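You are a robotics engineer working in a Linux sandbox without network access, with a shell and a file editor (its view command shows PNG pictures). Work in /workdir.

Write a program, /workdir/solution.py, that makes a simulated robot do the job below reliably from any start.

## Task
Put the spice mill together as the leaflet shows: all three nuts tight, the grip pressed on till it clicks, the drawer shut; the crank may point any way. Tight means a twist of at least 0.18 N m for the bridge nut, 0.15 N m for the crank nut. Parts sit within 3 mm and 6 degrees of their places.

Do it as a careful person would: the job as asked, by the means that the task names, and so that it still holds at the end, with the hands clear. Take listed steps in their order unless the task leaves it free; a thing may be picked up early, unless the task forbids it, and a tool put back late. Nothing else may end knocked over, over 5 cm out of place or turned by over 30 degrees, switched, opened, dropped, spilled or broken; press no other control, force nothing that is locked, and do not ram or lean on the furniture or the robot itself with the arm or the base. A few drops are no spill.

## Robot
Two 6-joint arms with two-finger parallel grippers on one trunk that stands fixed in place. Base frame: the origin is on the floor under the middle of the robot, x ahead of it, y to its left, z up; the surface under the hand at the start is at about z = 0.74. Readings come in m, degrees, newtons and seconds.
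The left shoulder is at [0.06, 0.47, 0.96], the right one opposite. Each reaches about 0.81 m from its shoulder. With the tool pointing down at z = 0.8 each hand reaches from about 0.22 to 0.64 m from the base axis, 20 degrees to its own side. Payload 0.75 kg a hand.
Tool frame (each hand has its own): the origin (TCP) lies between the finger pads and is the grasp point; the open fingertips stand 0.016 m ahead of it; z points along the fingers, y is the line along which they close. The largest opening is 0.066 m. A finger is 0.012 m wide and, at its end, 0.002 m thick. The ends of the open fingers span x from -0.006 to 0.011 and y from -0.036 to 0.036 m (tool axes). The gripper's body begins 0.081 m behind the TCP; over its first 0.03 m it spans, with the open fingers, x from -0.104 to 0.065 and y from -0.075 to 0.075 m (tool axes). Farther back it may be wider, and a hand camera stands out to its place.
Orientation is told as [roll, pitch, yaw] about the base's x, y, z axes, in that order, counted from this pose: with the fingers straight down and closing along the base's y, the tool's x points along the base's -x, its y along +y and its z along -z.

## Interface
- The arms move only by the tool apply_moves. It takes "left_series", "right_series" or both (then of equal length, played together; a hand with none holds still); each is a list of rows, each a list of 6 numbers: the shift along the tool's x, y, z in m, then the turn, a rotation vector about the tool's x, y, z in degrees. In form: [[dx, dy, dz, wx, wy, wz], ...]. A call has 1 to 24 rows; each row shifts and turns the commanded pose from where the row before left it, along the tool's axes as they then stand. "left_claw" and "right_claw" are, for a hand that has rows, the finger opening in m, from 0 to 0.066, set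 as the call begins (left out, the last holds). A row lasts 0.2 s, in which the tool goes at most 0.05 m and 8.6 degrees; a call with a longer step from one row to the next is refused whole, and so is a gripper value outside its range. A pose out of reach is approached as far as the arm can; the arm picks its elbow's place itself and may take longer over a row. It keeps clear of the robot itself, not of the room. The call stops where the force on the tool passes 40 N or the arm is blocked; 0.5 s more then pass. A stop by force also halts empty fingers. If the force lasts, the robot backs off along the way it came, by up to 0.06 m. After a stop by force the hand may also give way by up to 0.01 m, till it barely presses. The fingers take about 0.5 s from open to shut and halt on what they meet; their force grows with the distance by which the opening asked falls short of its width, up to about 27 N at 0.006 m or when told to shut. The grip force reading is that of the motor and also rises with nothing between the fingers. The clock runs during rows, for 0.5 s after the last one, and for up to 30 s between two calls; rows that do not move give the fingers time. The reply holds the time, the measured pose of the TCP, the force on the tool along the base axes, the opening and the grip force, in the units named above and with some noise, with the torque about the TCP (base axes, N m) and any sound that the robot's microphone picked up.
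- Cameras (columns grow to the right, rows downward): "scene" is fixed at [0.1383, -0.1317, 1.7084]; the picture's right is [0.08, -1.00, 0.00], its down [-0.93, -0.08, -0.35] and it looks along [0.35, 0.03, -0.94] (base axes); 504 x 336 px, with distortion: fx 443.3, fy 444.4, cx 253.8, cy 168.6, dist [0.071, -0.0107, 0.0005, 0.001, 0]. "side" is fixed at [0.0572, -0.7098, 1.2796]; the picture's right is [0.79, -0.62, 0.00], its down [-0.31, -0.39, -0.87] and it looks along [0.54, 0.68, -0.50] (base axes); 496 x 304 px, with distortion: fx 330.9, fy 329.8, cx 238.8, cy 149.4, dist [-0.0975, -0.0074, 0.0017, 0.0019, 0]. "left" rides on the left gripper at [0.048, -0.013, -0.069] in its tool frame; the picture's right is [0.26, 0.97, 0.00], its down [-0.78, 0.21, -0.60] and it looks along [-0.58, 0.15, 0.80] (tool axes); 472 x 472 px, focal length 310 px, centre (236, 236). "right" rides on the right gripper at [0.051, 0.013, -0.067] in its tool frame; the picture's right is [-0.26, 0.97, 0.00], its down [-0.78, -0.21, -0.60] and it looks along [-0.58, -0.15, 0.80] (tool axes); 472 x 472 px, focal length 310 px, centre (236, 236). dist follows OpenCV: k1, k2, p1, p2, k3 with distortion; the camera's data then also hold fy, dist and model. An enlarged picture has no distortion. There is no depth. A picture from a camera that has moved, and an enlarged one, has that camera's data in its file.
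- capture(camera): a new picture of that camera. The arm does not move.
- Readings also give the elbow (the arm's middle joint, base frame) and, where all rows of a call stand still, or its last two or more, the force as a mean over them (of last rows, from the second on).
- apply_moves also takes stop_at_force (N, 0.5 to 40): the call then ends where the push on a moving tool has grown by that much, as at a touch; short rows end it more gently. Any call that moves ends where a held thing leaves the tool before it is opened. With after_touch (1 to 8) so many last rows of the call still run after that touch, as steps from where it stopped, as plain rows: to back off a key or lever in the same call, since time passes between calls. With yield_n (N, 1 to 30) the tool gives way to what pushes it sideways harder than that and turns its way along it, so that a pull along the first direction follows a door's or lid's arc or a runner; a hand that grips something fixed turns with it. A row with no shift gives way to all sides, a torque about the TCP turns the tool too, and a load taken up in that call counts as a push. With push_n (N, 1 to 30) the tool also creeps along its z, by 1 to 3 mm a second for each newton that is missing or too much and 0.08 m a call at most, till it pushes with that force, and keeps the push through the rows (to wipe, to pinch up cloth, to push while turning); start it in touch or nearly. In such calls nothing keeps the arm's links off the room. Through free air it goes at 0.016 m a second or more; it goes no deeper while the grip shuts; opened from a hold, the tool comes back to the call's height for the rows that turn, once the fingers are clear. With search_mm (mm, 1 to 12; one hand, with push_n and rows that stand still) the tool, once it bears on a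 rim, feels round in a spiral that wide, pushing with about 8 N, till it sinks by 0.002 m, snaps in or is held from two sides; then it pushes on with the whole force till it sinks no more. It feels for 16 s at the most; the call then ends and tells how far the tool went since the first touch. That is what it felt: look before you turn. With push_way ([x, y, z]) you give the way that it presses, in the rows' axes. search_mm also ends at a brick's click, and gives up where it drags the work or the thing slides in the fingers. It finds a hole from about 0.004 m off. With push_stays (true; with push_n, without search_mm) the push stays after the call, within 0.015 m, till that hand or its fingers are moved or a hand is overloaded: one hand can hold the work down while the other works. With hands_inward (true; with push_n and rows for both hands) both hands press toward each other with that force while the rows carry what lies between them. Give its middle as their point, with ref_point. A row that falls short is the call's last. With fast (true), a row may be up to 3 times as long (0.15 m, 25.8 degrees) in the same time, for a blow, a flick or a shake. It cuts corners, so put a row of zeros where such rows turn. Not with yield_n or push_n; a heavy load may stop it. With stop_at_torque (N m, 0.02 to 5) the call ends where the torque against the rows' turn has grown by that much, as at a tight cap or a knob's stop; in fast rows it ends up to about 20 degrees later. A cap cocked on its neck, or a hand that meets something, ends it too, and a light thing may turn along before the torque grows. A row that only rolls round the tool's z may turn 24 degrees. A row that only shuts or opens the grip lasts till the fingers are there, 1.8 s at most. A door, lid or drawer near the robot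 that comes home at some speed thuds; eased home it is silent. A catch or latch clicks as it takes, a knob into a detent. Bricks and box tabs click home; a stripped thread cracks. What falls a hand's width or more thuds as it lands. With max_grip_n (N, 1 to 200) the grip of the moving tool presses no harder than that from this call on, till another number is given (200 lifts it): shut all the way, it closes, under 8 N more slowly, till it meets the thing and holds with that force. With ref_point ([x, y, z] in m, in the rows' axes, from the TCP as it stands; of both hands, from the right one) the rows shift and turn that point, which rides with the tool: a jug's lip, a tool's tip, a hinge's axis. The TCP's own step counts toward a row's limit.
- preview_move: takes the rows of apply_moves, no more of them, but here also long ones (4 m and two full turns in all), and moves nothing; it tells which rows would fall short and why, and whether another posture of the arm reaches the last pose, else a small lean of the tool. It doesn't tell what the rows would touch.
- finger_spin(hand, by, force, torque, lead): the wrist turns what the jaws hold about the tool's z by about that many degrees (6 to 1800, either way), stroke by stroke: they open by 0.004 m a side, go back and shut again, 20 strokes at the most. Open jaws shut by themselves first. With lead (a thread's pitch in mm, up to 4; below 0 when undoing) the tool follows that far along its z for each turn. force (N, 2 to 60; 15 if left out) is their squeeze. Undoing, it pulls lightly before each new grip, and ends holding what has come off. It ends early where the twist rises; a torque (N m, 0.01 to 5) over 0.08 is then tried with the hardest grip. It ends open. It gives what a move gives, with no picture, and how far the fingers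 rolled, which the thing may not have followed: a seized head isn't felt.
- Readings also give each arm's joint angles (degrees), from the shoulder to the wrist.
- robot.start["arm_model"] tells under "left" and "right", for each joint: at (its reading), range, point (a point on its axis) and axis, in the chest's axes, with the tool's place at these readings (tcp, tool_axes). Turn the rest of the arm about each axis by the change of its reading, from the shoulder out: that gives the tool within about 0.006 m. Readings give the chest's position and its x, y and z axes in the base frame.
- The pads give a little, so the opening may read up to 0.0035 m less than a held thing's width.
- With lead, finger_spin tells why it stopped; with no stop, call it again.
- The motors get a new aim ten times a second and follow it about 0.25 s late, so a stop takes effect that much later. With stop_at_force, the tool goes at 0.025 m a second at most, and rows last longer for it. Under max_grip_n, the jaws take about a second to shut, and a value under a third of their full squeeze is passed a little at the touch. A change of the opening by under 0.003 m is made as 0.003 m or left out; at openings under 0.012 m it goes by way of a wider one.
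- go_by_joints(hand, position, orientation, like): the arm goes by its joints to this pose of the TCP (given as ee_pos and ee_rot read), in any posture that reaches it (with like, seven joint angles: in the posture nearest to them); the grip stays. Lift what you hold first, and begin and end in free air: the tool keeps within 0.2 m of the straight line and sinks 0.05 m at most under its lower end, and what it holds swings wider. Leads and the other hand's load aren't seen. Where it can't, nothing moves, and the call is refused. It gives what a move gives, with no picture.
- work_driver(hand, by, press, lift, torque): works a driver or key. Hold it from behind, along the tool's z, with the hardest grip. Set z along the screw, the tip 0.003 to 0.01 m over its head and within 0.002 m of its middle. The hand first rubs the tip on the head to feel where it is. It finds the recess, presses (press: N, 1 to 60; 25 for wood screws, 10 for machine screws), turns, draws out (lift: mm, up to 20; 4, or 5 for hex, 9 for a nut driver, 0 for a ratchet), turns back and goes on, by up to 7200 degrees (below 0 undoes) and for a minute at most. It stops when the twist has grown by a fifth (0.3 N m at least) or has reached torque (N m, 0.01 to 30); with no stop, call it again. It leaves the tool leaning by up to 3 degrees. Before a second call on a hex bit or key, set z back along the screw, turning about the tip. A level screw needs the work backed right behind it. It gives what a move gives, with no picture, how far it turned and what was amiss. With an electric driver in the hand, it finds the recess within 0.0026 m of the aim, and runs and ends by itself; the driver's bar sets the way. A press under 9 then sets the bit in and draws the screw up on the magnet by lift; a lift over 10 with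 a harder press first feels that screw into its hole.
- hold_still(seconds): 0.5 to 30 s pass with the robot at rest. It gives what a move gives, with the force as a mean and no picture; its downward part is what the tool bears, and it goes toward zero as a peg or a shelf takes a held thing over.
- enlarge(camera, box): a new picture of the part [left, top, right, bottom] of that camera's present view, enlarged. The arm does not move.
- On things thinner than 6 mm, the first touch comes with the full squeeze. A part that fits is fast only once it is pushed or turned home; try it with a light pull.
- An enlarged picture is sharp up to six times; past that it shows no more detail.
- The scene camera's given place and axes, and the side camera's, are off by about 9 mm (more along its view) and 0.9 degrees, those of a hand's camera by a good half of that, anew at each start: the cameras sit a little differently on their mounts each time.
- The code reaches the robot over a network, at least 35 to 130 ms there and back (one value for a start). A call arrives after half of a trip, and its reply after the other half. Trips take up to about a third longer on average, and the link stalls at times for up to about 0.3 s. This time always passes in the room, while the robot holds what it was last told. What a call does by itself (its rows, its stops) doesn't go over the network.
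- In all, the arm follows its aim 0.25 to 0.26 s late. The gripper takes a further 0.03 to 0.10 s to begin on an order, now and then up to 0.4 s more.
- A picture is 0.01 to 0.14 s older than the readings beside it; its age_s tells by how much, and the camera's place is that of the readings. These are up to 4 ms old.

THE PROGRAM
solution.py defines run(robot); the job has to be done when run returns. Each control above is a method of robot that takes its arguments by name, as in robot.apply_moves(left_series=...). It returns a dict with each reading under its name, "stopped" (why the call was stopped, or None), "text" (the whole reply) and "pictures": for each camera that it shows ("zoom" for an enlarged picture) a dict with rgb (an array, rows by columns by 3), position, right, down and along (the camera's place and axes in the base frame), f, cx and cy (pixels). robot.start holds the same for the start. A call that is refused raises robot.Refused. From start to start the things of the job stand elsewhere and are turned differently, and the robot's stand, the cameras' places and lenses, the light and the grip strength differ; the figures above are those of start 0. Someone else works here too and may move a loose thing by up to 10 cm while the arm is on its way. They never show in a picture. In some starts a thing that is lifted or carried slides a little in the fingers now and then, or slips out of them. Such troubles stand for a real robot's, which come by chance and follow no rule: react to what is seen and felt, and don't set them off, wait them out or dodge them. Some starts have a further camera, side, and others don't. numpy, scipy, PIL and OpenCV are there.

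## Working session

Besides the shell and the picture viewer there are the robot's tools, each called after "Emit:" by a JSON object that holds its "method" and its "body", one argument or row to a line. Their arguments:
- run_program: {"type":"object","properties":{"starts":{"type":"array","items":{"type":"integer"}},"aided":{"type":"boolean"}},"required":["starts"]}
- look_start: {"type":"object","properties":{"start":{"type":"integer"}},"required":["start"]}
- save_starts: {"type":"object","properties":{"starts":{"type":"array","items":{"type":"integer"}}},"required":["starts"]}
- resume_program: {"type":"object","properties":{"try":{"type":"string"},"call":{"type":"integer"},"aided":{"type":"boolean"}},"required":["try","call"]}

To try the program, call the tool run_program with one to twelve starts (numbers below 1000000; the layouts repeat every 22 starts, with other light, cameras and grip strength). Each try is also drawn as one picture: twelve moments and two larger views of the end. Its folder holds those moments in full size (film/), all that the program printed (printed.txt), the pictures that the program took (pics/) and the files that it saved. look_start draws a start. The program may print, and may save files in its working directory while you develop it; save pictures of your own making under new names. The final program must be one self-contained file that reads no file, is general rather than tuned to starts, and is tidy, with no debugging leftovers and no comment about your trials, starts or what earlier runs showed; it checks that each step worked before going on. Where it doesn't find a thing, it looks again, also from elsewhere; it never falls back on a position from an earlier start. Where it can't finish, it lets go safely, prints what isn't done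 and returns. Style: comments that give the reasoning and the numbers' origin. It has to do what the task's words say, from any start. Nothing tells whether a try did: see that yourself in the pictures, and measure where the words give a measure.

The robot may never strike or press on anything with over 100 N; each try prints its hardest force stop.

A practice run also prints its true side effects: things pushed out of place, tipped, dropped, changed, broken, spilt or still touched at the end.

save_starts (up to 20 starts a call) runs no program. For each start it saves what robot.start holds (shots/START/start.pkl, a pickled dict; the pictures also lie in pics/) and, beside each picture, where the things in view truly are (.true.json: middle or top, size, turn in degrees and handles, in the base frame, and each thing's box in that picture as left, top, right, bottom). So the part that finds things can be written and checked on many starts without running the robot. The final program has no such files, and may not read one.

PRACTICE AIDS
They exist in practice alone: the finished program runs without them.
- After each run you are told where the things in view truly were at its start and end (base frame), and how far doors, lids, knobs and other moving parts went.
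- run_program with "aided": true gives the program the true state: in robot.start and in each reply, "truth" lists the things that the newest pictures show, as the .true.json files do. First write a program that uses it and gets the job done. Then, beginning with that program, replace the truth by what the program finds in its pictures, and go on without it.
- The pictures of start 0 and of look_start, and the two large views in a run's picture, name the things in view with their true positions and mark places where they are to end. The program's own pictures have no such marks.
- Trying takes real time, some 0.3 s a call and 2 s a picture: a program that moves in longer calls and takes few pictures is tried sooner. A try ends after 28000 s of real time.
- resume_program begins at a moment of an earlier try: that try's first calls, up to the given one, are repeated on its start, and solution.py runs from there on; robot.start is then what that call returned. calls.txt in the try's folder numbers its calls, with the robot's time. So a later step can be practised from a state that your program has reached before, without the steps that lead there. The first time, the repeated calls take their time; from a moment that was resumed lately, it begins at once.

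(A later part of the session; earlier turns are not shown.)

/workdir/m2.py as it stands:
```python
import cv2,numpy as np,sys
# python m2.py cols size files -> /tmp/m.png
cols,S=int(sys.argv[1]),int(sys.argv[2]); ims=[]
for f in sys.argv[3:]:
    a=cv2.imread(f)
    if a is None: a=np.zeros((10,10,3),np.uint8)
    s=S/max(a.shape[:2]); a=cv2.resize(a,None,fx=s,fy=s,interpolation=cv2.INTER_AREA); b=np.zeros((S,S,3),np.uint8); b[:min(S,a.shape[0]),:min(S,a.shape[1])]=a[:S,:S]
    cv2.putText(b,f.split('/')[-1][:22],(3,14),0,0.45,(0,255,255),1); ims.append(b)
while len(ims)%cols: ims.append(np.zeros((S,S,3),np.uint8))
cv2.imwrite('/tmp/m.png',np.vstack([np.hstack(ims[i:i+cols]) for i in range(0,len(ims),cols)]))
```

```bash
cd /workdir; grep -E "====|Trying|GAVE|PLAN|CARRY|SHOVE|inspect|survey|SEATED|LEFT|FOLLOWED|CRANK|SHUT|  !" runs/043_start32/printed.txt | cut -c1-200 | sed -n '10,90p'; ls runs/043_start32 | grep -v "^[dv][0-9]"; ls runs/043_start32/film
```

```text
survey cap 0.83 [ -95.53 -110.03    0.      0.      0.      2.74]
survey grip 1.0 [-262.74 -227.73    7.74  -25.9    72.01   33.63]
   ! 37 {'stopped': 'stopped in row 10 (left hand): the arm was blocked; the commanded pose is now the measured one', 'stopped in row 10 (left hand)': 'the ar
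==== STEP 1 put the drawer in call 91 t 117.3
CARRY ring right 0.0 0.0 [ -3.08   0.    29.46   0.   160.     0.  ] [-240.   50.    0.    0.    0.   60.]
PLAN drawer left 0.3 0.7 [-21.08   0.    26.46] 20 [-154.45    0.      0.      0.      0.      0.  ] right 0.4 0.8 [-22.5    0.    25.79] 30 [-52.   0.   9.   0.   3.   0.]
CARRY drawer left 0.3 0.7 [-21.08   0.    26.46   0.   160.     0.  ] [-154.45    0.      0.      0.      0.      0.  ]
==== STEP 2 shut the drawer call 208 t 277.1
  SHUT -0.9299131518941479 0.92 [ 0.92 -0.63  0.32  0.24  0.02  0.76]
==== STEP 3 stand the spindle in the body call 235 t 310.2
SHOVE bridge right 0.1 [  85.25 -281.88   21.5   -20.53  153.79    4.55] [-16.97  16.97   0.  ] [  72.62 -203.77    0.      0.      0.     78.02]
inspect bridge 0.81 [  73.63 -201.22    0.      0.      0.     80.77]
PLAN spindle left 0.4 0.8 [-6.36  0.   56.36] 45 [  0.    0.   59.5   0.    0.  -30. ]
  LEFT spindle 11 1.0 [ 0.49 -0.72  1.03 -0.02 -0.29 -0.27]
  FOLLOWED [ 0.93 -1.16  1.71  0.04 -0.83 -0.47]
  SEATED spindle 0.76 97 [-0.18  0.09  0.33  0.13 -0.04  0.  ]
==== STEP 4 put the ring burr on call 304 t 410.2
PLAN ring right 0.6 1.3 [-6.36  0.   27.36] 45 [ 0.  0. 67.  0.  0. 70.]
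  LEFT ring 16 -1.3 [-1.73 -0.99 -1.31 -0.12  0.18 -0.43]
  FOLLOWED [-1.11 -0.47 -0.81  2.64 -1.28 -0.74]
  SEATED ring 0.66 95 [-0.51 -0.13 -0.08  0.67 -0.71  0.  ]
==== STEP 5 put the hopper on call 356 t 483.1
PLAN hopper left 1.0 0.8 [ -7.07 -33.31  35.86] 47 [  0.    0.   75.5   0.    0.  -60. ]
  LEFT hopper 10 0.7 [ 0.15  0.76  0.74 -0.28  0.02 -0.52]
  FOLLOWED [-0.55 -0.65  1.47 -0.08 -0.04 -0.5 ]
  SEATED hopper 0.68 233 [-1.48 -0.3   0.    0.31  0.    0.  ]
==== STEP 6 put the bridge on call 402 t 545.6
PLAN bridge right 1.5 1.3 [-46.36   0.    18.36] 45 [  0.    0.  109.5   0.    0.   90. ]
  LEFT bridge 55.5 -2.0 [-2.98 -0.07 -1.95 -0.78  1.03  0.48]
  FOLLOWED [-2.78  0.12 -1.88 -0.64  0.84  0.38]
  LEFT bridge 36 1.0 [ 0.92  0.52  1.01  0.56  0.11 -0.19]
  FOLLOWED [ 1.92  1.49  5.51  5.39 -0.31 -0.07]
  LEFT bridge 36 -2.6 [ 1.06 -0.63 -2.56  0.19  0.02  0.32]
  FOLLOWED [ 1.74  0.52  6.   10.6  -0.41  0.13]
  LEFT bridge 36 -28.4 [-22.34 -14.38 -28.37  -0.19   0.34   0.1 ]
  FOLLOWED [-22.11 -13.27 -28.51  -0.03   0.47  -0.18]
  LEFT bridge 22 1.1 [-22.47 -14.72   1.14  -0.1    0.6   -0.3 ]
  FOLLOWED [-22.44 -14.75   1.08  -0.09   0.77  -0.29]
  SEATED bridge 0.48 132 [  6.79  -3.64  -5.45   4.57 -13.91  -1.37]
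==== STEP 7 run the first bridge nut down call 486 t 659.2
PLAN nut left 0.5 2.4 [-6.36  0.   17.36] 45 [  0.    48.   122.     0.     0.     1.86]
   ! 520 {'stopped': "stopped in row 1 (left hand): the force on the tool changed by as much as was asked; the commanded pose now lies on the row's line, as fa
  LEFT nut 8 4.6 [-0.22 -0.33  4.58  0.04 -0.9  -0.44]
==== STEP 8 tighten the second bridge nut call 639 t 958.2
PLAN nut right 0.5 1.8 [-5.54  0.   18.09] 38 [  0.   -48.   122.     0.     0.    85.27]
  LEFT nut 8 3.6 [-0.59  0.16  3.61  0.45  0.13  0.24]
   ! 770 {'stopped': 'stopped in row 9 (right hand): the torque grew by the amount asked; the commanded pose is now the measured one', 'stopped in row 9 (right
   ! 777 {'stopped': 'stopped in row 6 (right hand): the torque grew by the amount asked; the commanded pose is now the measured one', 'stopped in row 6 (right
==== STEP 9 tighten the first bridge nut call 782 t 1244.0
   ! 792 {'stopped': 'stopped in row 9 (left hand): the torque grew by the amount asked; the commanded pose is now the measured one', 'stopped in row 9 (left h
   ! 796 {'stopped': 'stopped in row 6 (left hand): the torque grew by the amount asked; the commanded pose is now the measured one', 'stopped in row 6 (left h
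==== STEP 10 put the crank on call 801 t 1280.6
PLAN crank right 0.7 1.7 [ 5.54 -0.   17.59] 38 [   0.    0.  144.   -0.   -0. -120.]
  LEFT crank 19.5 -0.6 [-0.02 -0.69 -0.61 -0.33  0.83 -0.39]
  FOLLOWED [ 0.15 -0.84 -0.06  1.02  2.23 -0.39]
  SEATED crank 0.88 162 [-0.11  0.13  0.77  0.12 -0.07  0.45]
==== STEP 11 tighten the crank nut call 846 t 1346.7
  CRANK 0.8 [   0.26   -0.26  144.55   -0.88    0.66 -122.17]
PLAN cap right 0.5 0.0 [-3.08  0.   19.46] 20 [-265.   25.    0.    0.    0.   60.] left 1.7 3.2 [-7.09  0.   16.54] 52 [  0.     0.   156.     0.     0.   -13.05]
CARRY cap right 0.5 0.0 [ -3.08   0.    19.46   0.   160.     0.  ] [-265.   25.    0.    0.    0.   60.]
inspect cap 0.73 [-263.34   25.95    0.      0.      0.     17.5 ]
PLAN cap left 1.8 3.2 [-7.09  0.   16.54] 52 [  0.     0.   156.     0.     0.   -13.05]
   ! 908 {'stopped': 'stopped in row 17 (left hand): the held thing left the tool; the commanded pose is now the measured one', 'heard': 'thud', 'stopped in ro
Trying to tighten the crank nut: the cap slipped out of the fingers.
  CRANK 0.8 [   0.19   -0.29  144.57   -1.29    1.01 -122.23]
survey cap 0.98 [-323.   -482.14   18.      2.14  179.99   -0.  ]
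inspect cap 0.0 None
Trying to tighten the crank nut: the cap is not where it seemed to be.
  CRANK 0.8 [   0.19   -0.29  144.56   -1.29    1.03 -122.21]
survey cap 0.78 [-182.08  239.93    0.      0.      0.     36.02]
inspect cap 0.77 [-182.52  240.03    0.      0.      0.     33.3 ]
PLAN cap left 1.8 3.2 [-7.09  0.   16.54] 52 [  0.     0.   156.     0.     0.   -13.05]
  CRANK 0.85 [  -0.24   -0.6   145.17    5.66    2.91 -119.51]
  LEFT cap 7.5 3.3 [-1.4  -1.2   3.31 -0.18 -0.37 -0.2 ]
   ! 1238 {'stopped': 'stopped in row 10 (left hand): the torque grew by the amount asked; the commanded pose is now the measured one', 'stopped in row 10 (left
   ! 1243 {'stopped': 'stopped in row 8 (left hand): the torque grew by the amount asked; the commanded pose is now the measured one', 'stopped in row 8 (left h
==== STEP 12 press the grip on call 1255 t 2020.6
  CRANK 0.77 [   0.41   -0.28  144.18    0.17    0.11 -144.45]
PLAN grip right 0.0 0.1 [-5.79  0.   29.39] 40 [-56.95 -40.7  153.7    0.     0.    35.55]
  LEFT grip 15.5 3.6 [ 1.38  2.76  3.61  0.11 -0.63  0.4 ]
  FOLLOWED [ 0.95  1.59  3.97 -2.44  2.65 -0.16]
calls.txt
ck_0.pkl
ck_1.pkl
ck_10.pkl
ck_11.pkl
ck_12.pkl
ck_2.pkl
ck_3.pkl
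ck_4.pkl
ck_5.pkl
ck_6.pkl
ck_7.pkl
ck_8.pkl
ck_9.pkl
film
film.png
moves.txt
pics
printed.txt
solution.py
00_0s.png
01_54s.png
02_102s.png
03_210s.png
04_324s.png
05_497s.png
06_680s.png
07_838s.png
08_1033s.png
09_1413s.png
10_1739s.png
11_2090s.png
```

View /workdir/runs/043_start32/film.png

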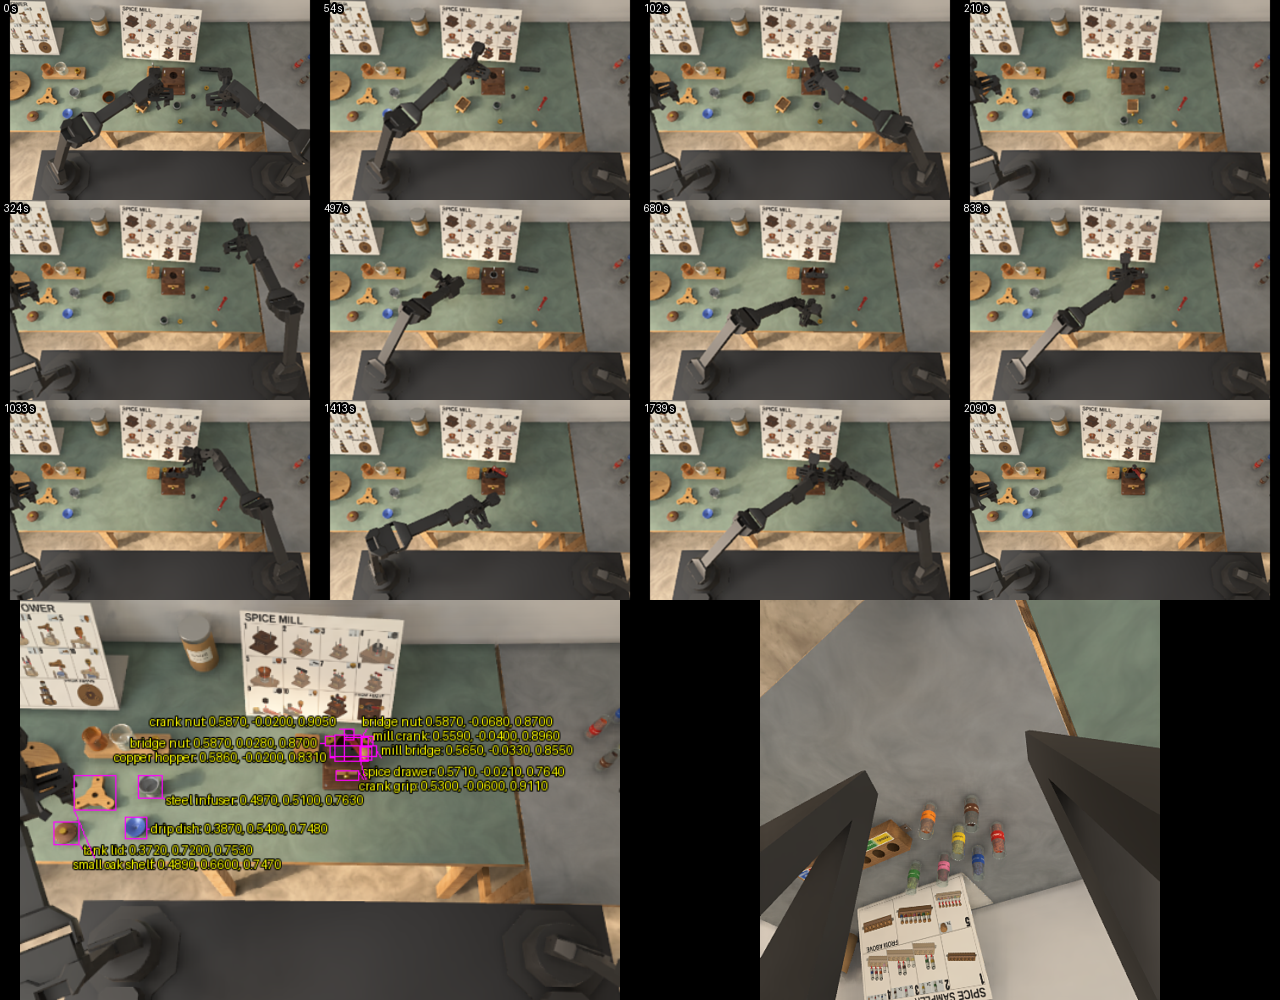

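```bash
cd /workdir; awk '/==== STEP 6/,/==== STEP 7/' runs/043_start32/printed.txt | cut -c1-160; ls runs/043_start32/ | grep -E "^d04[0-9]{2}" | tr '\n' ' '
```

```text
==== STEP 6 put the bridge on call 402 t 545.6
PLAN bridge right 1.5 1.3 [-46.36   0.    18.36] 45 [  0.    0.  109.5   0.    0.   90. ]
   see 407 bridge 0.81 n177 d [-0.73  0.07 -0.23  0.12 -0.15 -0.27]
   see 409 bridge 0.79 n209 d [-0.47 -0.03 -0.1   0.09 -0.17  0.06]
before [-1.54 -0.19 -3.14  0.22  0.21  0.13]
width 23.5 [-0.82 -1.15 -3.11  0.1   0.09 -0.11]
   see 424 bridge 0.87 n151 d [-0.59 -0.71 -0.43 -0.08  0.21 -0.22]
   see 424 bridge 0.87 n151 d [-0.6  -0.72 -0.42 -0.08  0.21 -0.21]
    sink [ 0.26  1.35  0.4  -0.13  0.1  -0.03] 0 [-5.1 -2.3 -1.4]
   see 429 mill 0.89 n51 d [-0.44  0.02  0.09  0.03 -0.33  0.21]
   see 430 bridge 0.91 n150 d [-0.05  0.12 -0.05 -0.02 -0.08 -0.07]
   see 430 bridge 0.91 n150 d [-0.05  0.11 -0.05 -0.02 -0.08 -0.07]
    sink [ -2.98  -0.07 -10.95  -0.78   1.03   0.48] 0 [ 5.   1.8 -0.4]
  LEFT bridge 55.5 -2.0 [-2.98 -0.07 -1.95 -0.78  1.03  0.48]
   see 432 bridge 0.92 n150 d [ 0.02 -0.02 -0.   -0.01 -0.03  0.01]
   see 432 bridge 0.92 n150 d [ 0.02 -0.02 -0.   -0.01 -0.03  0.01]
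  FOLLOWED [-2.78  0.12 -1.88 -0.64  0.84  0.38]
    sink [-0.4  -0.6  -7.07 -0.36  0.88 -0.01] 0 [ 6.2  2.9 -1.3]
   see 434 mill 0.93 n107 d [-0.67 -1.25  0.54 -0.19 -0.05 -0.15]
   see 435 bridge 0.89 n146 d [ 0.01 -0.05 -0.03 -0.04 -0.01  0.01]
   see 435 bridge 0.90 n145 d [ 0.02 -0.05 -0.04 -0.05 -0.03  0.01]
    sink [ 0.96  0.94  5.39 -0.07 -0.03  0.05] 0 [ 1.4 -0.1 -0.3]
    sink [ 0.92  0.52  1.01  0.56  0.11 -0.19] 0 [4.9 3.  4. ]
  LEFT bridge 36 1.0 [ 0.92  0.52  1.01  0.56  0.11 -0.19]
   see 444 bridge 0.55 n139 d [-1.    1.56 -0.44  1.36  0.21  1.73]
   see 444 bridge 0.92 n152 d [-0.22  0.33  3.56  4.67 -0.28  0.32]
  FOLLOWED [ 1.92  1.49  5.51  5.39 -0.31 -0.07]
   see 448 mill 0.92 n64 d [-0.21 -0.44  0.63 -0.11  0.03 -0.02]
   see 449 bridge 0.92 n156 d [-0.01  0.04  0.04  0.06 -0.16  0.11]
   see 449 bridge 0.92 n156 d [-0.01  0.04  0.04  0.06 -0.16  0.12]
    sink [-3.08  0.77 18.88 -0.02 -0.01  0.68] 0 [-4.2 -1.9 -0.2]
    sink [ 0.26  0.65 16.04 -0.08  0.15 -0.21] 0 [-3.3 -0.6 -0.4]
    sink [ 0.92 -0.53  5.48 -0.44  0.68 -0.27] 0 [ 1.3  0.8 -0.6]
    sink [ 0.06 -1.78 -4.14 -0.38  0.34  0.12] 0 [4.8 2.6 0. ]
    sink [ 0.26 -0.37  4.27  0.4  -0.26 -0.23] 2.8 [3.7 1.9 0.2]
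    sink [ 0.37 -0.74  3.96  0.49 -0.41 -0.23] 5.5 [5.1 1.5 2. ]
    sink [ 0.21 -0.74  3.97  0.5  -0.36 -0.44] 8.5 [ 1.5 -0.8 -0.9]
    sink [ 0.66 -1.05  6.08  0.41 -0.22 -0.57] 13.6 [-4.8 -2.8 -0.6]
    sink [ 0.47 -0.3   3.15  0.62 -0.17 -0.64] 0 [5.1 0.5 4.6]
    sink [ 1.18 -1.32  3.88 -0.3  -0.04 -0.07] 3.7 [-1.  -0.7  2.4]
    sink [ 1.65 -0.77  3.95 -0.14 -0.4   0.12] 6.8 [0.9 0.2 2.1]
    sink [ 1.33 -0.14  2.58  0.07 -0.19  0.32] 0 [ 0.4 -0.6  4.5]
    sink [ 1.06 -0.63 -2.56  0.19  0.02  0.32] 0 [4.1 0.3 4.9]
  LEFT bridge 36 -2.6 [ 1.06 -0.63 -2.56  0.19  0.02  0.32]
   see 464 bridge 0.89 n168 d [-0.07  0.33  7.74 10.25 -0.19  0.02]
   see 464 bridge 0.89 n168 d [-0.07  0.32  7.74 10.25 -0.19  0.02]
  FOLLOWED [ 1.74  0.52  6.   10.6  -0.41  0.13]
   see 469 mill 0.85 n183 d [ 1.5   1.14  0.87 -0.06  0.13  0.16]
   see 470 bridge 0.87 n208 d [ 0.28  0.18  5.18  6.92 -0.14 -0.48]
   see 470 bridge 0.81 n211 d [ 0.33  0.29  5.12  6.95  0.2  -0.54]
    sink [-29.33 -19.72  -1.88  -0.48   0.56   0.28] 0 [ 0.3  0.6 -1.4]
  LEFT bridge 36 -28.4 [-22.34 -14.38 -28.37  -0.19   0.34   0.1 ]
   see 478 bridge 0.85 n214 d [ 0.3   0.37 -0.25  0.06  0.4  -0.31]
   see 478 bridge 0.85 n214 d [ 0.3   0.38 -0.26  0.06  0.38 -0.31]
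  FOLLOWED [-22.11 -13.27 -28.51  -0.03   0.47  -0.18]
   see 479 mill 0.81 n345 d [ 2.07  1.99  0.73  0.02 -0.03  0.26]
   see 480 bridge 0.85 n215 d [ 0.01  0.05 -0.03  0.01 -0.04 -0.01]
   see 480 bridge 0.85 n215 d [ 0.01  0.06 -0.03  0.01 -0.04 -0.01]
  LEFT bridge 22 1.1 [-22.47 -14.72   1.14  -0.1    0.6   -0.3 ]
   see 481 bridge 0.84 n216 d [-0.01 -0.01 -0.    0.01  0.17  0.01]
   see 481 bridge 0.83 n216 d [-0.01 -0.   -0.    0.01  0.17  0.01]
  FOLLOWED [-22.44 -14.75   1.08  -0.09   0.77  -0.29]
   see 484 mill 0.84 n291 d [ 0.49  0.98  0.68  0.02 -0.02  0.41]
   see 484 bridge 0.12 n117 d [ 0.73 -0.08  1.48 -0.82  0.55  2.07]
   see 485 mill 0.83 n290 d [ 0.42  0.98  0.58  0.02 -0.02  0.38]
   see 485 bridge 0.48 n132 d [  6.82  -3.59  -5.45   4.66 -13.88  -1.37]
  SEATED bridge 0.48 132 [  6.79  -3.64  -5.45   4.57 -13.91  -1.37]
CHECKPOINT 6 call 486 t 659.2 wall 796
==== STEP 7 run the first bridge nut down call 486 t 659.2
d0401_hopper.jpg d0401_mill.jpg d0407_bridge.jpg d0409_bridge.jpg d0424_bridge.jpg d0429_mill.jpg d0430_bridge.jpg d0432_bridge.jpg d0434_mill.jpg d0435_bridge.jpg d0444_bridge.jpg d0448_mill.jpg d0449_bridge.jpg d0464_bridge.jpg d0469_mill.jpg d0470_bridge.jpg d0478_bridge.jpg d0479_mill.jpg d0480_bridge.jpg d0481_bridge.jpg d0484_bridge.jpg d0484_mill.jpg d0485_bridge.jpg d0485_mill.jpg d0491_nut.jpg d0493_nut.jpg 
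```

```bash
cd /workdir; awk '$1>=425 && $1<=484' runs/043_start32/moves.txt | cut -c1-230; python m2.py 4 400 runs/043_start32/d0430_bridge.jpg runs/043_start32/d0435_bridge.jpg runs/043_start32/d0444_bridge.jpg runs/043_start32/d0449_bridge.jpg runs/043_start32/d0464_bridge.jpg runs/043_start32/d0470_bridge.jpg runs/043_start32/d0478_bridge.jpg runs/043_start32/d0485_bridge.jpg
```

```text
425 578.8 apply r 7 [-120.3   31.5 -115.7   -0.9   -0.4   -0.7] {} -> [0.6344, -0.2805, 0.97] [2.2, -50.8, 75.4] F [5.3, 0.6, -2.5] T [-0.04, -0.03, -0.07] w 0.0235 32.7 
426 581.3 apply r 8 [-101.8   98.7  142.1   -8.     1.3   -4.9] {} -> [0.5618, -0.0936, 0.9748] [2.7, -49.1, 84.3] F [-4.0, -2.6, -1.6] T [-0.03, 0.07, 0.06] w 0.0235 31.4 
427 583.7 apply r 9 [  1.9 -30.9  34.9  -1.4  -0.8   0.2] {} -> [0.5971, -0.072, 0.9488] [3.8, -50.0, 83.9] F [-4.2, -1.4, -1.9] T [0.0, -0.01, -0.05] w 0.0235 32.2 
428 584.7 apply r 2 [ 3.8  3.4  5.5 -0.5  0.2  0. ] {} -> [0.5936, -0.0687, 0.9434] [4.5, -49.7, 83.8] F [-5.1, -2.3, -1.4] T [-0.03, -0.07, -0.06] w 0.0235 31.9 
431 586.8 apply r 4 [ 3.8  0.3  0.2 -0.2 -0.1  0. ] {} -> [0.591, -0.07, 0.927] [5.9, -49.0, 83.2] F [5.0, 1.8, -0.4] T [-0.13, 0.05, 0.06] w 0.0235 31.7 
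433 588.1 apply r 2 [ 3.6 -3.   2.6  1.  -0.7 -0.2] {} -> [0.5941, -0.0707, 0.9164] [5.8, -49.4, 82.6] F [6.2, 2.9, -1.3] T [-0.12, 0.02, 0.05] w 0.0235 31.9 
436 589.5 apply r 1 [ 0.4  0.8 -0.3  0.6 -0.  -0.5] {'stop_at_force': 15} -> [0.5941, -0.0719, 0.9139] [4.7, -49.4, 83.6] F [7.1, 3.7, -0.6] T [-0.08, 0.02, 0.06] w 0.0235 32.1 
437 590.4 apply r 1 [-0.5  0.1  0.6  0.5 -0.3  0.2] {'stop_at_force': 15} -> [0.5942, -0.0727, 0.9143] [4.1, -49.7, 83.0] F [2.9, 1.7, -2.1] T [-0.06, -0.06, -0.01] w 0.0235 31.3 
438 591.2 apply r 1 [-1.   0.3  1.2 -0.5  0.1 -0.2] {'stop_at_force': 15} -> [0.5953, -0.0711, 0.9264] [3.2, -50.3, 84.1] F [-1.6, -0.7, -1.8] T [-0.01, -0.02, -0.12] w 0.0235 31.8 
439 592.7 apply r 4 [ 4.8  1.3  3.9 -0.7  0.6  0.5] {'stop_at_force': 15} -> [0.5934, -0.0706, 0.925] [4.0, -50.0, 83.6] F [2.6, 1.0, -0.8] T [-0.04, 0.05, 0.06] w 0.0235 31.6 
440 593.9 apply r 3 [ 4.3 -0.7  2.9 -0.2  0.3  0.2] {'stop_at_force': 15} -> [0.5931, -0.0708, 0.9237] [4.3, -49.9, 83.3] F [-5.6, -2.1, -0.9] T [-0.01, -0.02, -0.05] w 0.0235 32.6 
441 595.2 apply r 3 [ 3.4 -0.9  2.5 -0.2  0.2  0. ] {'stop_at_force': 15} -> [0.5927, -0.0708, 0.9206] [4.5, -49.6, 83.6] F [-4.3, -2.0, 0.0] T [-0.03, 0.01, -0.04] w 0.0235 32.0 
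442 596.4 apply r 3 [ 2.4 -1.4  1.7  0.3 -0.1  0.2] {} -> [0.5948, -0.0702, 0.9155] [4.4, -49.6, 83.4] F [1.4, -0.1, -0.3] T [-0.03, 0.01, 0.02] w 0.0235 31.8 
443 597.7 apply r 3 [ 3.   0.5  1.2  0.1 -0.1  0.1] {} -> [0.5952, -0.0708, 0.9112] [4.7, -50.2, 82.8] F [4.9, 3.0, 4.0] T [0.13, 0.05, 0.05] w 0.0235 32.4 
445 599.4 apply r 4 [-10.8   1.3  -8.9  -0.1  -0.   -0.1] {} -> [0.5939, -0.0726, 0.9156] [5.5, -49.3, 82.2] F [-0.8, -0.8, -1.4] T [0.02, -0.03, -0.07] w 0.0235 31.9 
446 600.8 apply r 4 [-12.4  -0.5  -7.4   0.4  -1.   -0.6] {} -> [0.5953, -0.0713, 0.9303] [4.6, -49.9, 83.1] F [-0.7, -1.4, -2.4] T [-0.04, -0.05, 0.01] w 0.0235 32.1 
447 601.9 apply r 1 [-0.1  3.7  2.1 -0.3  4.9 -0.1] {} -> [0.5909, -0.067, 0.9416] [3.3, -45.9, 84.6] F [-4.3, -2.6, -1.1] T [0.02, -0.03, -0.01] w 0.0235 32.0 
450 603.8 apply r 4 [ 4.   0.2  0.5 -1.1  1.   0.6] {} -> [0.5887, -0.0678, 0.9373] [4.6, -45.0, 84.6] F [-4.2, -1.9, -0.2] T [0.03, -0.06, -0.05] w 0.0235 32.2 
451 605.3 apply r 4 [ 2.5 -3.3  1.5  0.4 -0.   0.5] {} -> [0.5919, -0.068, 0.9344] [4.9, -44.9, 83.6] F [-3.3, -0.6, -0.4] T [0.02, -0.04, -0.05] w 0.0235 32.3 
452 606.5 apply r 3 [ 2.5 -0.3  1.6  0.1 -0.1 -0.2] {} -> [0.5928, -0.0691, 0.9238] [5.6, -44.5, 83.0] F [1.3, 0.8, -0.6] T [0.0, -0.02, -0.01] w 0.0235 32.1 
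453 607.8 apply r 3 [ 1.7  0.1  2.4  0.5 -0.5 -0.5] {} -> [0.5927, -0.0703, 0.9142] [5.1, -44.6, 83.4] F [4.8, 2.6, 0.0] T [0.03, 0.05, 0.02] w 0.0235 32.0 
454 608.6 apply r 1 [-1.2 -0.   1.2  0.4 -0.4 -0.1] {'stop_at_force': 15} -> [0.593, -0.0688, 0.9139] [4.9, -45.1, 83.5] F [5.6, 2.9, -0.7] T [-0.05, 0.03, 0.03] w 0.0235 31.8 
455 609.8 apply r 3 [ 2.  -0.2  2.3  0.3  0.1  0.1] {} -> [0.5934, -0.0691, 0.9137] [4.4, -45.4, 83.3] F [3.7, 1.9, 0.2] T [-0.06, 0.06, 0.03] w 0.0235 32.0 
456 610.8 apply r 2 [ 2.2  0.   2.  -0.2  0.1  0.2] {} -> [0.5936, -0.0695, 0.9134] [4.2, -45.5, 83.4] F [5.1, 1.5, 2.0] T [0.08, 0.06, 0.06] w 0.0235 31.9 
457 611.9 apply r 2 [ 2.2  0.   2.  -0.2  0.1  0.2] {} -> [0.5935, -0.0695, 0.9134] [4.3, -45.5, 83.1] F [1.5, -0.8, -0.9] T [0.02, 0.0, -0.01] w 0.0235 31.7 
458 612.9 apply r 2 [ 2.2  0.   2.  -0.2  0.1  0.2] {} -> [0.5938, -0.0698, 0.9155] [4.5, -45.4, 82.9] F [-4.8, -2.8, -0.6] T [-0.03, -0.03, -0.02] w 0.0235 32.5 
459 613.9 apply r 2 [ 2.2  0.   2.  -0.2  0.1  0.2] {} -> [0.5938, -0.0691, 0.9126] [4.6, -45.6, 82.7] F [5.1, 0.5, 4.6] T [0.1, 0.02, 0.09] w 0.0235 32.5 
460 615.2 apply r 3 [ 1.9  0.6  2.5 -0.6  0.6 -0.4] {} -> [0.5939, -0.0699, 0.9132] [4.6, -44.7, 83.5] F [-1.0, -0.7, 2.4] T [0.03, 0.03, 0.03] w 0.0235 32.1 
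461 616.2 apply r 2 [ 2.2  0.   2.  -0.2  0.1  0.2] {} -> [0.5944, -0.0694, 0.9133] [4.1, -44.9, 84.0] F [0.9, 0.2, 2.1] T [0.0, 0.03, 0.07] w 0.0235 32.6 
462 617.2 apply r 2 [ 2.2  0.   2.  -0.2  0.1  0.2] {} -> [0.5941, -0.0688, 0.912] [4.4, -45.1, 84.0] F [0.4, -0.6, 4.5] T [0.07, 0.04, 0.04] w 0.0235 32.4 
463 618.5 apply r 3 [ 2.1 -0.3  2.1  0.  -0.   0. ] {} -> [0.5941, -0.0693, 0.9069] [4.7, -45.2, 83.7] F [4.1, 0.3, 4.9] T [0.18, 0.04, 0.09] w 0.0235 32.2 
465 620.3 apply r 4 [-9.9  1.4 -9.8 -0.2  0.  -0.2] {} -> [0.5913, -0.0694, 0.9154] [5.2, -44.2, 83.6] F [-4.2, -3.1, -0.8] T [-0.02, -0.05, -0.03] w 0.0235 32.3 
466 621.8 apply r 4 [-10.7  -1.6  -9.6   0.4  -1.1  -0.5] {} -> [0.592, -0.0679, 0.9179] [5.3, -44.5, 83.7] F [-2.5, -1.0, -1.7] T [-0.03, -0.04, -0.02] w 0.0235 32.3 
467 623.3 apply r 4 [ -9.5  -0.8 -10.6   0.5  -0.8  -0.4] {} -> [0.5941, -0.0678, 0.9372] [4.0, -45.9, 84.6] F [-1.7, -0.4, -0.3] T [-0.05, -0.04, -0.04] w 0.0235 31.8 
468 624.5 apply r 3 [10.3 18.9  1.5 -0.5 11.2  0.3] {} -> [0.5772, -0.0748, 0.9263] [4.2, -35.3, 84.6] F [2.7, 0.5, 0.9] T [0.12, -0.06, -0.03] w 0.0235 32.1 
471 628.9 apply r 16 [10.6 13.3  8.7 -0.7  7.6 -0.9] {} -> [0.5622, -0.0811, 0.9124] [4.4, -27.3, 86.1] F [0.3, 0.6, -1.4] T [0.05, -0.05, 0.01] w 0.0235 32.3 
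472 633.1 apply r 18 [-0.5 -3.6  6.9  0.5 -0.5 -0.1] {'stop_at_force': 15} -> [0.5639, -0.0785, 0.9003] [4.3, -27.0, 86.1] F [1.5, -1.0, -2.1] T [-0.05, 0.07, 0.01] w 0.0235 31.6 
473 637.2 apply r 17 [ 0.3 -3.9  5.3  0.5 -0.8 -0.1] {'stop_at_force': 15} -> [0.5668, -0.0747, 0.9174] [2.0, -28.9, 87.5] F [-2.0, -1.1, -1.8] T [-0.04, -0.07, -0.05] w 0.0235 31.9 
474 641.0 apply r 15 [ 7.3  1.1  7.  -1.2  1.1  1.2] {'stop_at_force': 15} -> [0.5652, -0.0762, 0.9059] [3.8, -27.8, 86.1] F [-0.4, 0.4, -1.5] T [-0.03, 0.04, 0.06] w 0.0235 32.1 
475 644.9 apply r 16 [ 3.2 -1.8  4.6 -0.1  0.  -0.1] {'stop_at_force': 15} -> [0.5646, -0.0768, 0.8942] [4.4, -27.4, 85.7] F [1.5, 1.0, 0.2] T [-0.04, 0.08, 0.05] w 0.0235 32.5 
476 648.7 apply r 16 [ 1.1 -4.1  4.4  0.4 -0.4 -0.4] {'stop_at_force': 15} -> [0.5672, -0.0767, 0.8772] [4.7, -27.1, 85.9] F [0.3, 0.4, -2.2] T [-0.08, 0.01, 0.0] w 0.0235 32.2 
477 652.3 apply r 15 [-0.5 -3.8  4.   0.8 -0.7 -0.1] {'stop_at_force': 15} -> [0.5695, -0.0759, 0.877] [4.2, -27.6, 85.9] F [-6.2, -4.5, 0.5] T [-0.13, -0.01, -0.06] w 0.0235 32.4 
482 654.8 apply r 2 [0. 0. 0. 0. 0. 0.] {'right_claw': 0.034} -> [0.5656, -0.0755, 0.8774] [5.2, -27.5, 85.7] F [-15.6, -12.2, 4.8] T [0.01, -0.15, -0.23] w 0.0313 0.1 
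483 657.4 apply r 10 [ -7.3   5.2 -55.3  -0.1   0.1  -0.6] {} -> [0.5666, -0.0942, 0.9217] [4.3, -27.8, 86.3] F [2.2, 1.4, -0.2] T [-0.07, 0.03, 0.04] w 0.0343 0.1 
```

View /tmp/m.png

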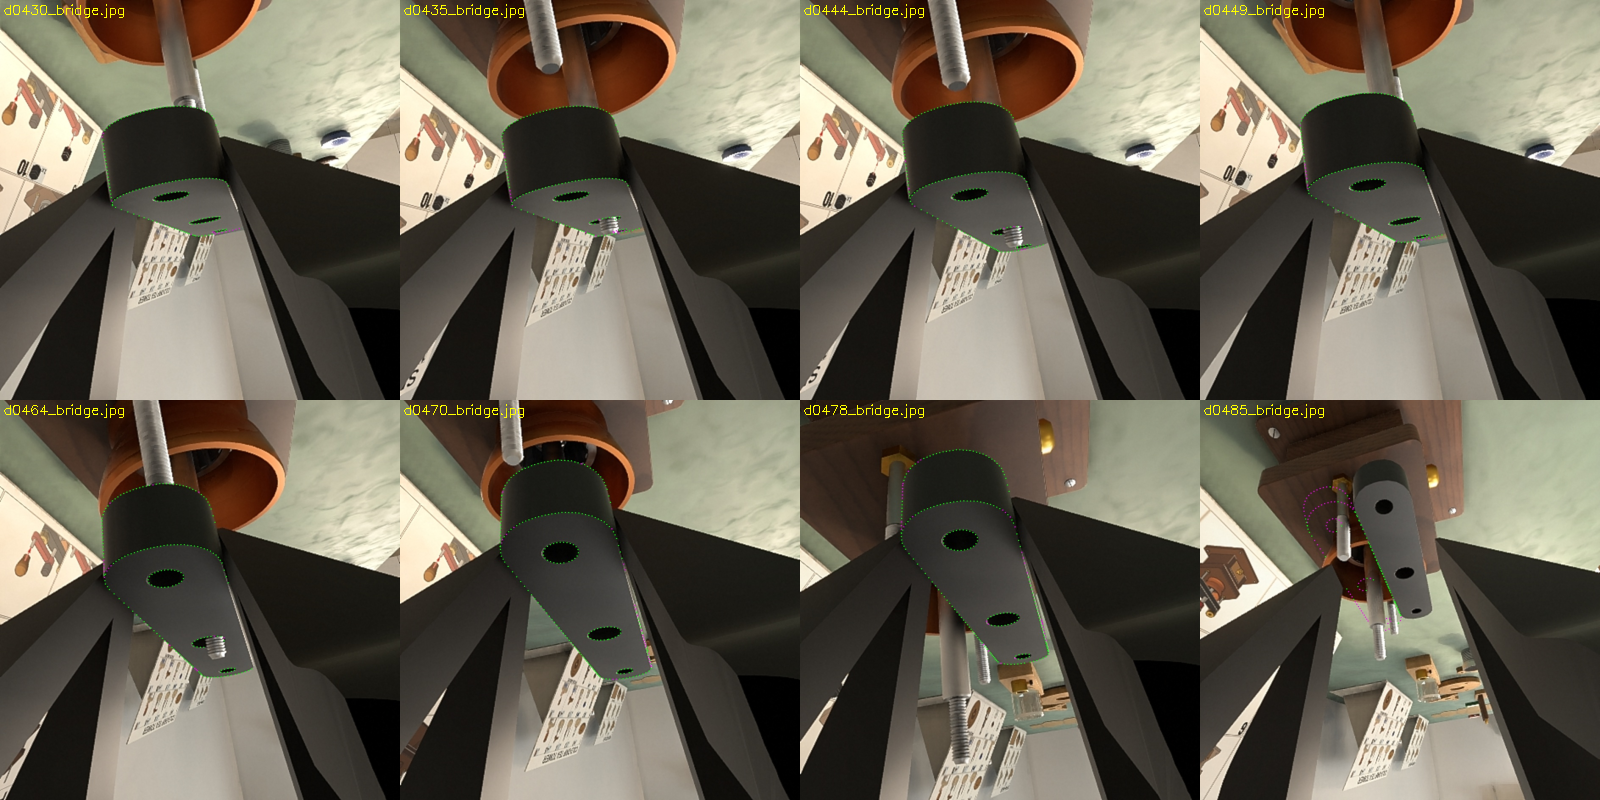

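```bash
cd /workdir; awk '/==== STEP 3/,0' runs/043_start23/printed.txt | grep -vE "^   ! |    (sink|shove|wiggle|push)|see .* mill" | cut -c1-200 | head -30; python m2.py 4 400 runs/043_start23/d0356_bridge.jpg runs/043_start23/d0403_bridge.jpg runs/043_start23/film/00_0s.png $(ls runs/043_start23/film/* | tail -1); cat src/50_survey.py
```

```text
==== STEP 3 stand the spindle in the body call 349 t 441.8
SHOVE bridge right 0.7 [-261.55 -233.94   19.26 -154.51   42.     56.24] [38.18 38.18  0.  ] [-247.31 -133.77   -0.      0.      0.    119.69]
   see 356 bridge 0.96 n262 d [ 0.4  -1.17 -0.3  -0.42 -0.19 -0.12]
inspect bridge 0.0 None
Trying to stand the spindle in the body: the bridge is not where it seemed to be.
survey bridge 0.06 [-216.95 -472.63    0.      0.      0.      0.21]
survey bridge 0.0 None
survey bridge 0.63 [-258.68 -109.11    0.      0.      0.    110.91]
SHOVE bridge right 0.5 [-249.52 -181.16   21.5  -164.82   41.74   36.54] [19.   32.91  0.  ] [-256.24  -98.06    0.      0.      0.    132.33]
   see 403 bridge 0.17 n191 d [ 2.55 -3.79 -0.74  0.02  0.06  0.72]
Trying to stand the spindle in the body: the bridge is not where it was.
survey bridge 0.08 [ 231.89 -475.12    0.      0.      0.     -0.17]
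survey bridge 0.0 None
survey bridge 0.7 [-258.77 -109.73    0.      0.      0.    110.94]
SHOVE bridge right 0.5 [-249.6  -181.78   21.5  -164.8    41.79   36.54] [19.   32.91  0.  ] [-256.47  -98.42    0.      0.      0.    132.2 ]
   see 428 bridge 0.19 n190 d [ 2.54 -4.02 -0.51  0.01  0.05  0.76]
Trying to stand the spindle in the body: the bridge is not where it was.
survey bridge 0.06 [-216.33 -473.28    0.      0.      0.    178.75]
survey bridge 0.0 None
survey bridge 0.59 [-260.65 -106.39    0.      0.      0.    110.9 ]
SHOVE bridge right 0.5 [-251.46 -178.39   21.5  -165.08   41.09   36.6 ] [19.   32.91  0.  ] [-258.16  -95.43    0.      0.      0.    132.35]
   see 453 bridge 0.33 n229 d [ 3.75 -7.69 -4.44  0.21  0.34 -0.36]
Trying to stand the spindle in the body: the bridge is not where it was.
survey bridge 0.06 [-216.93 -472.63    0.      0.      0.      0.2 ]
survey bridge 0.0 None
survey bridge 0.67 [-259.96 -106.83   -0.      0.      0.    110.86]
SHOVE bridge right 0.5 [-250.79 -178.83   21.5  -165.01   41.26   36.58] [19.   32.91  0.  ] [-258.65  -93.48   -0.      0.      0.    131.31]
   see 478 bridge 0.32 n220 d [ 3.   -7.42 -4.18  0.23  0.31 -0.33]
Trying to stand the spindle in the body: the bridge is not where it was.
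survey bridge 0.06 [ 231.88 -475.25    0.      0.      0.     -0.36]
# ---------------------------------------------------------------------------------------------------------------
# Searching a whole picture: colour proposes places, the edge fit confirms them
# ---------------------------------------------------------------------------------------------------------------

TABLE_Z, TABLE_EDGE = 740, 200      # in the base frame; the stand's plate comes up to that edge

# Tints as log(red / green), log(blue / green) and log(brightness), each less the mat's, and their spreads.
# Taken against the mat they hardly depend on the light or the camera.
WOOD, BLACK = ((0.39, -0.28, -0.1), (0.12, 0.14, 0.6)), ((0.13, 0.12, -0.65), (0.09, 0.09, 0.4))
STEEL = (0.08, 0.08, -0.4), (0.09, 0.09, 0.8)
TINTS = {'mill': ((0.41, -0.12, -0.5), (0.12, 0.1, 0.5)), 'block': WOOD, 'drawer': WOOD, 'grip': WOOD,
         'hopper': ((0.7, -0.63, -0.9), (0.22, 0.35, 0.7)), 'crank': ((1.0, 0.02, -0.3), (0.3, 0.18, 0.7)),
         'nut': ((0.3, -0.75, 0), (0.17, 0.3, 0.8)), 'ring': STEEL, 'spindle': STEEL, 'bridge': BLACK, 'cap': BLACK}
# After how many degrees an upright thing looks the same again, and in what steps its heading is tried.
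TURNS = {'mill': (360, 12), 'block': (90, 10), 'drawer': (360, 10), 'bridge': (180, 6), 'crank': (360, 8),
         'grip': (1, 20), 'cap': (60, 20), 'hopper': (1, 15), 'ring': (1, 20), 'nut': (1, 20), 'spindle': (1, 5)}
# The tilts (about y, then about x) in which a thing can lie: the faces of its convex hull that are under its
# weight.  The first is how it is best taken from.
RESTS = {'mill': [(0, 0)], 'block': [(0, 0)], 'spindle': [(95.4, 0)], 'grip': [(75.2, 0), (0, 0)],
         'drawer': [(0, 0), (180, 0), (90, 0), (0, 90), (0, -90)], 'bridge': [(0, 0), (0, 90)],
         'crank': [(0, 0), (170, 0), (0, 90), (0, -90)], 'ring': [(0, 0), (90, 0), (180, 0)],
         'hopper': [(0, 0), (78.4, 0), (180, 0)], 'nut': [(0, 0), (44, 0), (90, 0), (180, 0)],
         'cap': [(0, 0), (38, 0), (90, 0), (180, 0)]}
LEAFLET_LEAN = turn(1, 30)


def resting(kind, pitch, roll):
    """A thing so tilted on the table, its middle over the origin."""
    shape, M = SHAPES[kind], turn(1, pitch) @ turn(0, roll)
    return shift(*-apply(M, shape.middle)[:2], -apply(M, shape.points)[:, 2].min()) @ M


def period(kind, M):
    """After how many degrees about the vertical a thing at a pose looks the same again."""
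    return TURNS[kind][0] if abs(M[2, 2]) > 0.9 else 360


def mosaic(robot, corners):
    """One sharp picture without distortion of the scene within some corners (base frame), joined from enlargements."""
    lens = robot.start['pictures']['scene']
    p = apply(inv(camera_pose(lens)), corners)
    p = p[:, :2] / p[:, 2:]
    r2, (k1, k2) = (p ** 2).sum(1, keepdims=True), lens.get('dist', (0, 0))[:2]
    u = p * (1 + k1 * r2 + k2 * r2 ** 2) * lens['f'] + (lens['cx'], lens['cy'])
    wanted = cv2.convexHull(u.astype(np.float32))
    size = np.array(lens['rgb'].shape[1::-1])
    tile = size // 4                    # four times enlarged, a pixel is about 0.7 mm
    last = np.clip(u.max(0) - tile, 0, size - tile)
    first = np.clip(u.min(0), 0, last)
    counts = np.ceil((last - first) / (tile - 8)).astype(int) + 1
    tiles = []
    for x in np.linspace(first[0], last[0], counts[0]).astype(int):
        for y in np.linspace(first[1], last[1], counts[1]).astype(int):
            if cv2.intersectConvexConvex(wanted, np.float32(oblong(x, x + tile[0], y, y + tile[1])))[0] > 0:
                box = [int(v) for v in (x, y, x + tile[0], y + tile[1])]
                tiles.append(robot.enlarge(camera='scene', box=box)['pictures']['zoom'])
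    f = tiles[0]['f']
    spans = np.array([[(np.array(corner) - (t['cx'], t['cy'])) * f / t['f']
                       for corner in ((0, 0), t['rgb'].shape[1::-1])] for t in tiles])
    origin = spans[:, 0].min(0)
    size = tuple(int(v) for v in spans[:, 1].max(0) - origin)
    total, weight = 0, 1e-6
    for t, span in zip(tiles, spans):
        k = f / t['f']
        to_whole = np.c_[np.eye(2) * k, span[0] - origin + (k - 1) / 2]
        inside = np.pad(np.ones(np.subtract(t['rgb'].shape[:2], 2), np.uint8), 1)
        share = cv2.warpAffine(cv2.distanceTransform(inside, cv2.DIST_C, 3), to_whole, size)[..., None]
        total = total + share * cv2.warpAffine(t['rgb'], to_whole, size, flags=cv2.INTER_CUBIC)
        weight = weight + share
    return dict(tiles[0], rgb=(total / weight).astype(np.uint8), cx=-origin[0], cy=-origin[1])


class Tints:
    """A view's colours as tints against the mat, at half its size."""

    def __init__(self, view, area):
        self.view = view
        log = np.log(view.image[::2, ::2] + 4)
        tint = np.stack([log[..., 0] - log[..., 1], log[..., 2] - log[..., 1], log.mean(2)], -1)
        pixels = np.stack(np.indices(tint.shape[:2])[::-1], -1)
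        x, y, _ = np.moveaxis(self.ground(pixels, 0), -1, 0)
        # The stand's plate, as dark as some parts, hangs over the area's near edge from 40 to 96 mm up.
        self.open = np.all([self.ground(pixels, z)[..., 0] > area[0] - under for z, under in ((0, 25), (40, 0), (96, 0))], 0)
        self.inside = self.open & (x < area[1]) & (y > area[2]) & (y < area[3]) & (tint[..., 2] > 2.2)
        green = self.inside & (tint[..., 0] + tint[..., 1] < -0.1)
        self.tint = tint - (np.median(tint[green], 0) if green.any() else 0)
        self.mat = np.exp(-0.5 * ((self.tint[..., :2] / 0.07) ** 2).sum(2))

    def ground(self, u, z):
        """Where the rays through some pixels meet the height z."""
        view = self.view
        rays = np.concatenate([(2 * u - view.centre) / view.f, np.ones_like(u[..., :1])], -1) @ view.camera[:3, :3].T
        return view.camera[:3, 3] + rays * (z - view.camera[2, 3]) / np.minimum(rays[..., 2:], -1e-3)

    def likeness(self, kind):
        middle, spread = TINTS[kind]
        return np.exp(-0.5 * (((self.tint - middle) / spread) ** 2).sum(2)) * (1 - self.mat)

    def covered(self, things):
        mask = np.zeros(self.mat.shape, np.uint8)
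        for shape, M in things:
            for triangle in np.int32(self.view.pixels(apply(M, shape.points)).clip(-9999, 9999) / 2)[shape.triangles]:
                cv2.fillConvexPoly(mask, triangle, 1)
        return mask > 0

    def free(self, others):
        return self.open & ~self.covered([*others, *self.view.blockers])

    def belief(self, kind, found, others):
        """Rates a fit from 0 to 1: by its edges, the colour within them, and a change of colour outside."""
        likeness, free = self.likeness(kind), self.free(others)
        whole = self.covered([(SHAPES[kind], found.pose)])
        around = (cv2.dilate(whole.view(np.uint8), np.ones((9, 9))) > 0) & ~whole & free
        if (whole & free).sum() < 0.45 * whole.sum() or not around.any():
            return 0.0
        inside, outside = likeness[whole & free].mean(), likeness[around].mean()
        return found.score * float(np.clip((inside - outside) / (0.12 if TINTS[kind] is STEEL else 0.25), 0, 1))

    def blobs(self, kind, others):
        """Pixels where the colour suggests a thing of a kind, the likeliest first."""
        scale = self.view.f / 2 / norm(self.ground(self.view.size / 4, 0) - self.view.camera[:3, 3])
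        blur = np.clip(0.35 * min(SHAPES[kind].radius, 20 if kind == 'spindle' else 999) * scale, 2, 30)
        likeness = (self.likeness(kind) * self.free(others)).astype(np.float32)
        blobs = (cv2.GaussianBlur(likeness, (0, 0), blur) - cv2.GaussianBlur(likeness, (0, 0), 2.5 * blur)) * self.inside
        while blobs.max() > 0.02:
            u = cv2.minMaxLoc(blobs)[3]
            cv2.circle(blobs, u, int(3 * blur), 0, -1)
            yield np.array(u, float)

    def search(self, kind, others, sigma, rests=1, blanks=()):
        """The likeliest thing of a kind on the table, in one of its first rests and not at a blank; and the belief."""
        shape, view, best = SHAPES[kind], self.view, (0.0, None)
        for rest in (resting(kind, *tilts) for tilts in RESTS[kind][:rests]):
            height, headings = apply(rest, shape.middle)[2], range(0, period(kind, rest), TURNS[kind][1])
            for u in islice(self.blobs(kind, others), 4 + 30 // len(headings)):
                x, y, _ = self.ground(u, height)
                reach = 8 + (0.8 if kind == 'spindle' else 0.3) * shape.radius
                slid = [view.slide(shape, shift(x, y) @ turn(2, a) @ rest, reach, others) for a in headings]
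                belief = 0
                for match, M in sorted(slid, key=lambda s: -s[0])[:2]:
                    at = apply(M, shape.middle)
                    if match > 0.1 and all(norm((at - blank)[:2]) > 12 for blank in blanks):
                        # Sliding goes across the view; back along the ray, the thing is on the table again.
                        thing = Thing(kind, shift(*(self.ground(view.pixels(at) / 2, height) - at)) @ M)
                        found = fit([(view, shape, np.eye(4))], thing.pose, thing.pose, sigma, shift(*thing.middle), others)
                        thing.slide_to(found.pose)
                        belief = max(belief, self.belief(kind, found, others))
                        best = max(best, (belief, thing), key=lambda b: b[0])
                if belief > 0.7:
                    break
        return best

    def leaflet(self):
        """The leaflet stands behind the mill and faces it; it is matched by its outline alone."""
        view, shape = self.view, SHAPES['leaflet']
        slid = [view.slide(shape, shift(160, y) @ turn(2, a) @ LEAFLET_LEAN, 80, step=4)
                for a in range(-30, 31, 2) for y in (-100, 0, 100)]
        fits = []
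        for _, M in sorted(slid, key=lambda s: -s[0])[:4]:
            M = shift(*self.ground(view.pixels(M[:3, 3]) / 2, 0) - M[:3, 3]) @ M
            fits.append(fit([(view, shape, np.eye(4))], M, M, (30, 30, 3, 0.5, 1, 5), pose(None, M[:3, 3]),
                            reaches=(24, 16, 10, 6, 4, 3, 2)))
        return max(fits, key=lambda f: f.score)
```

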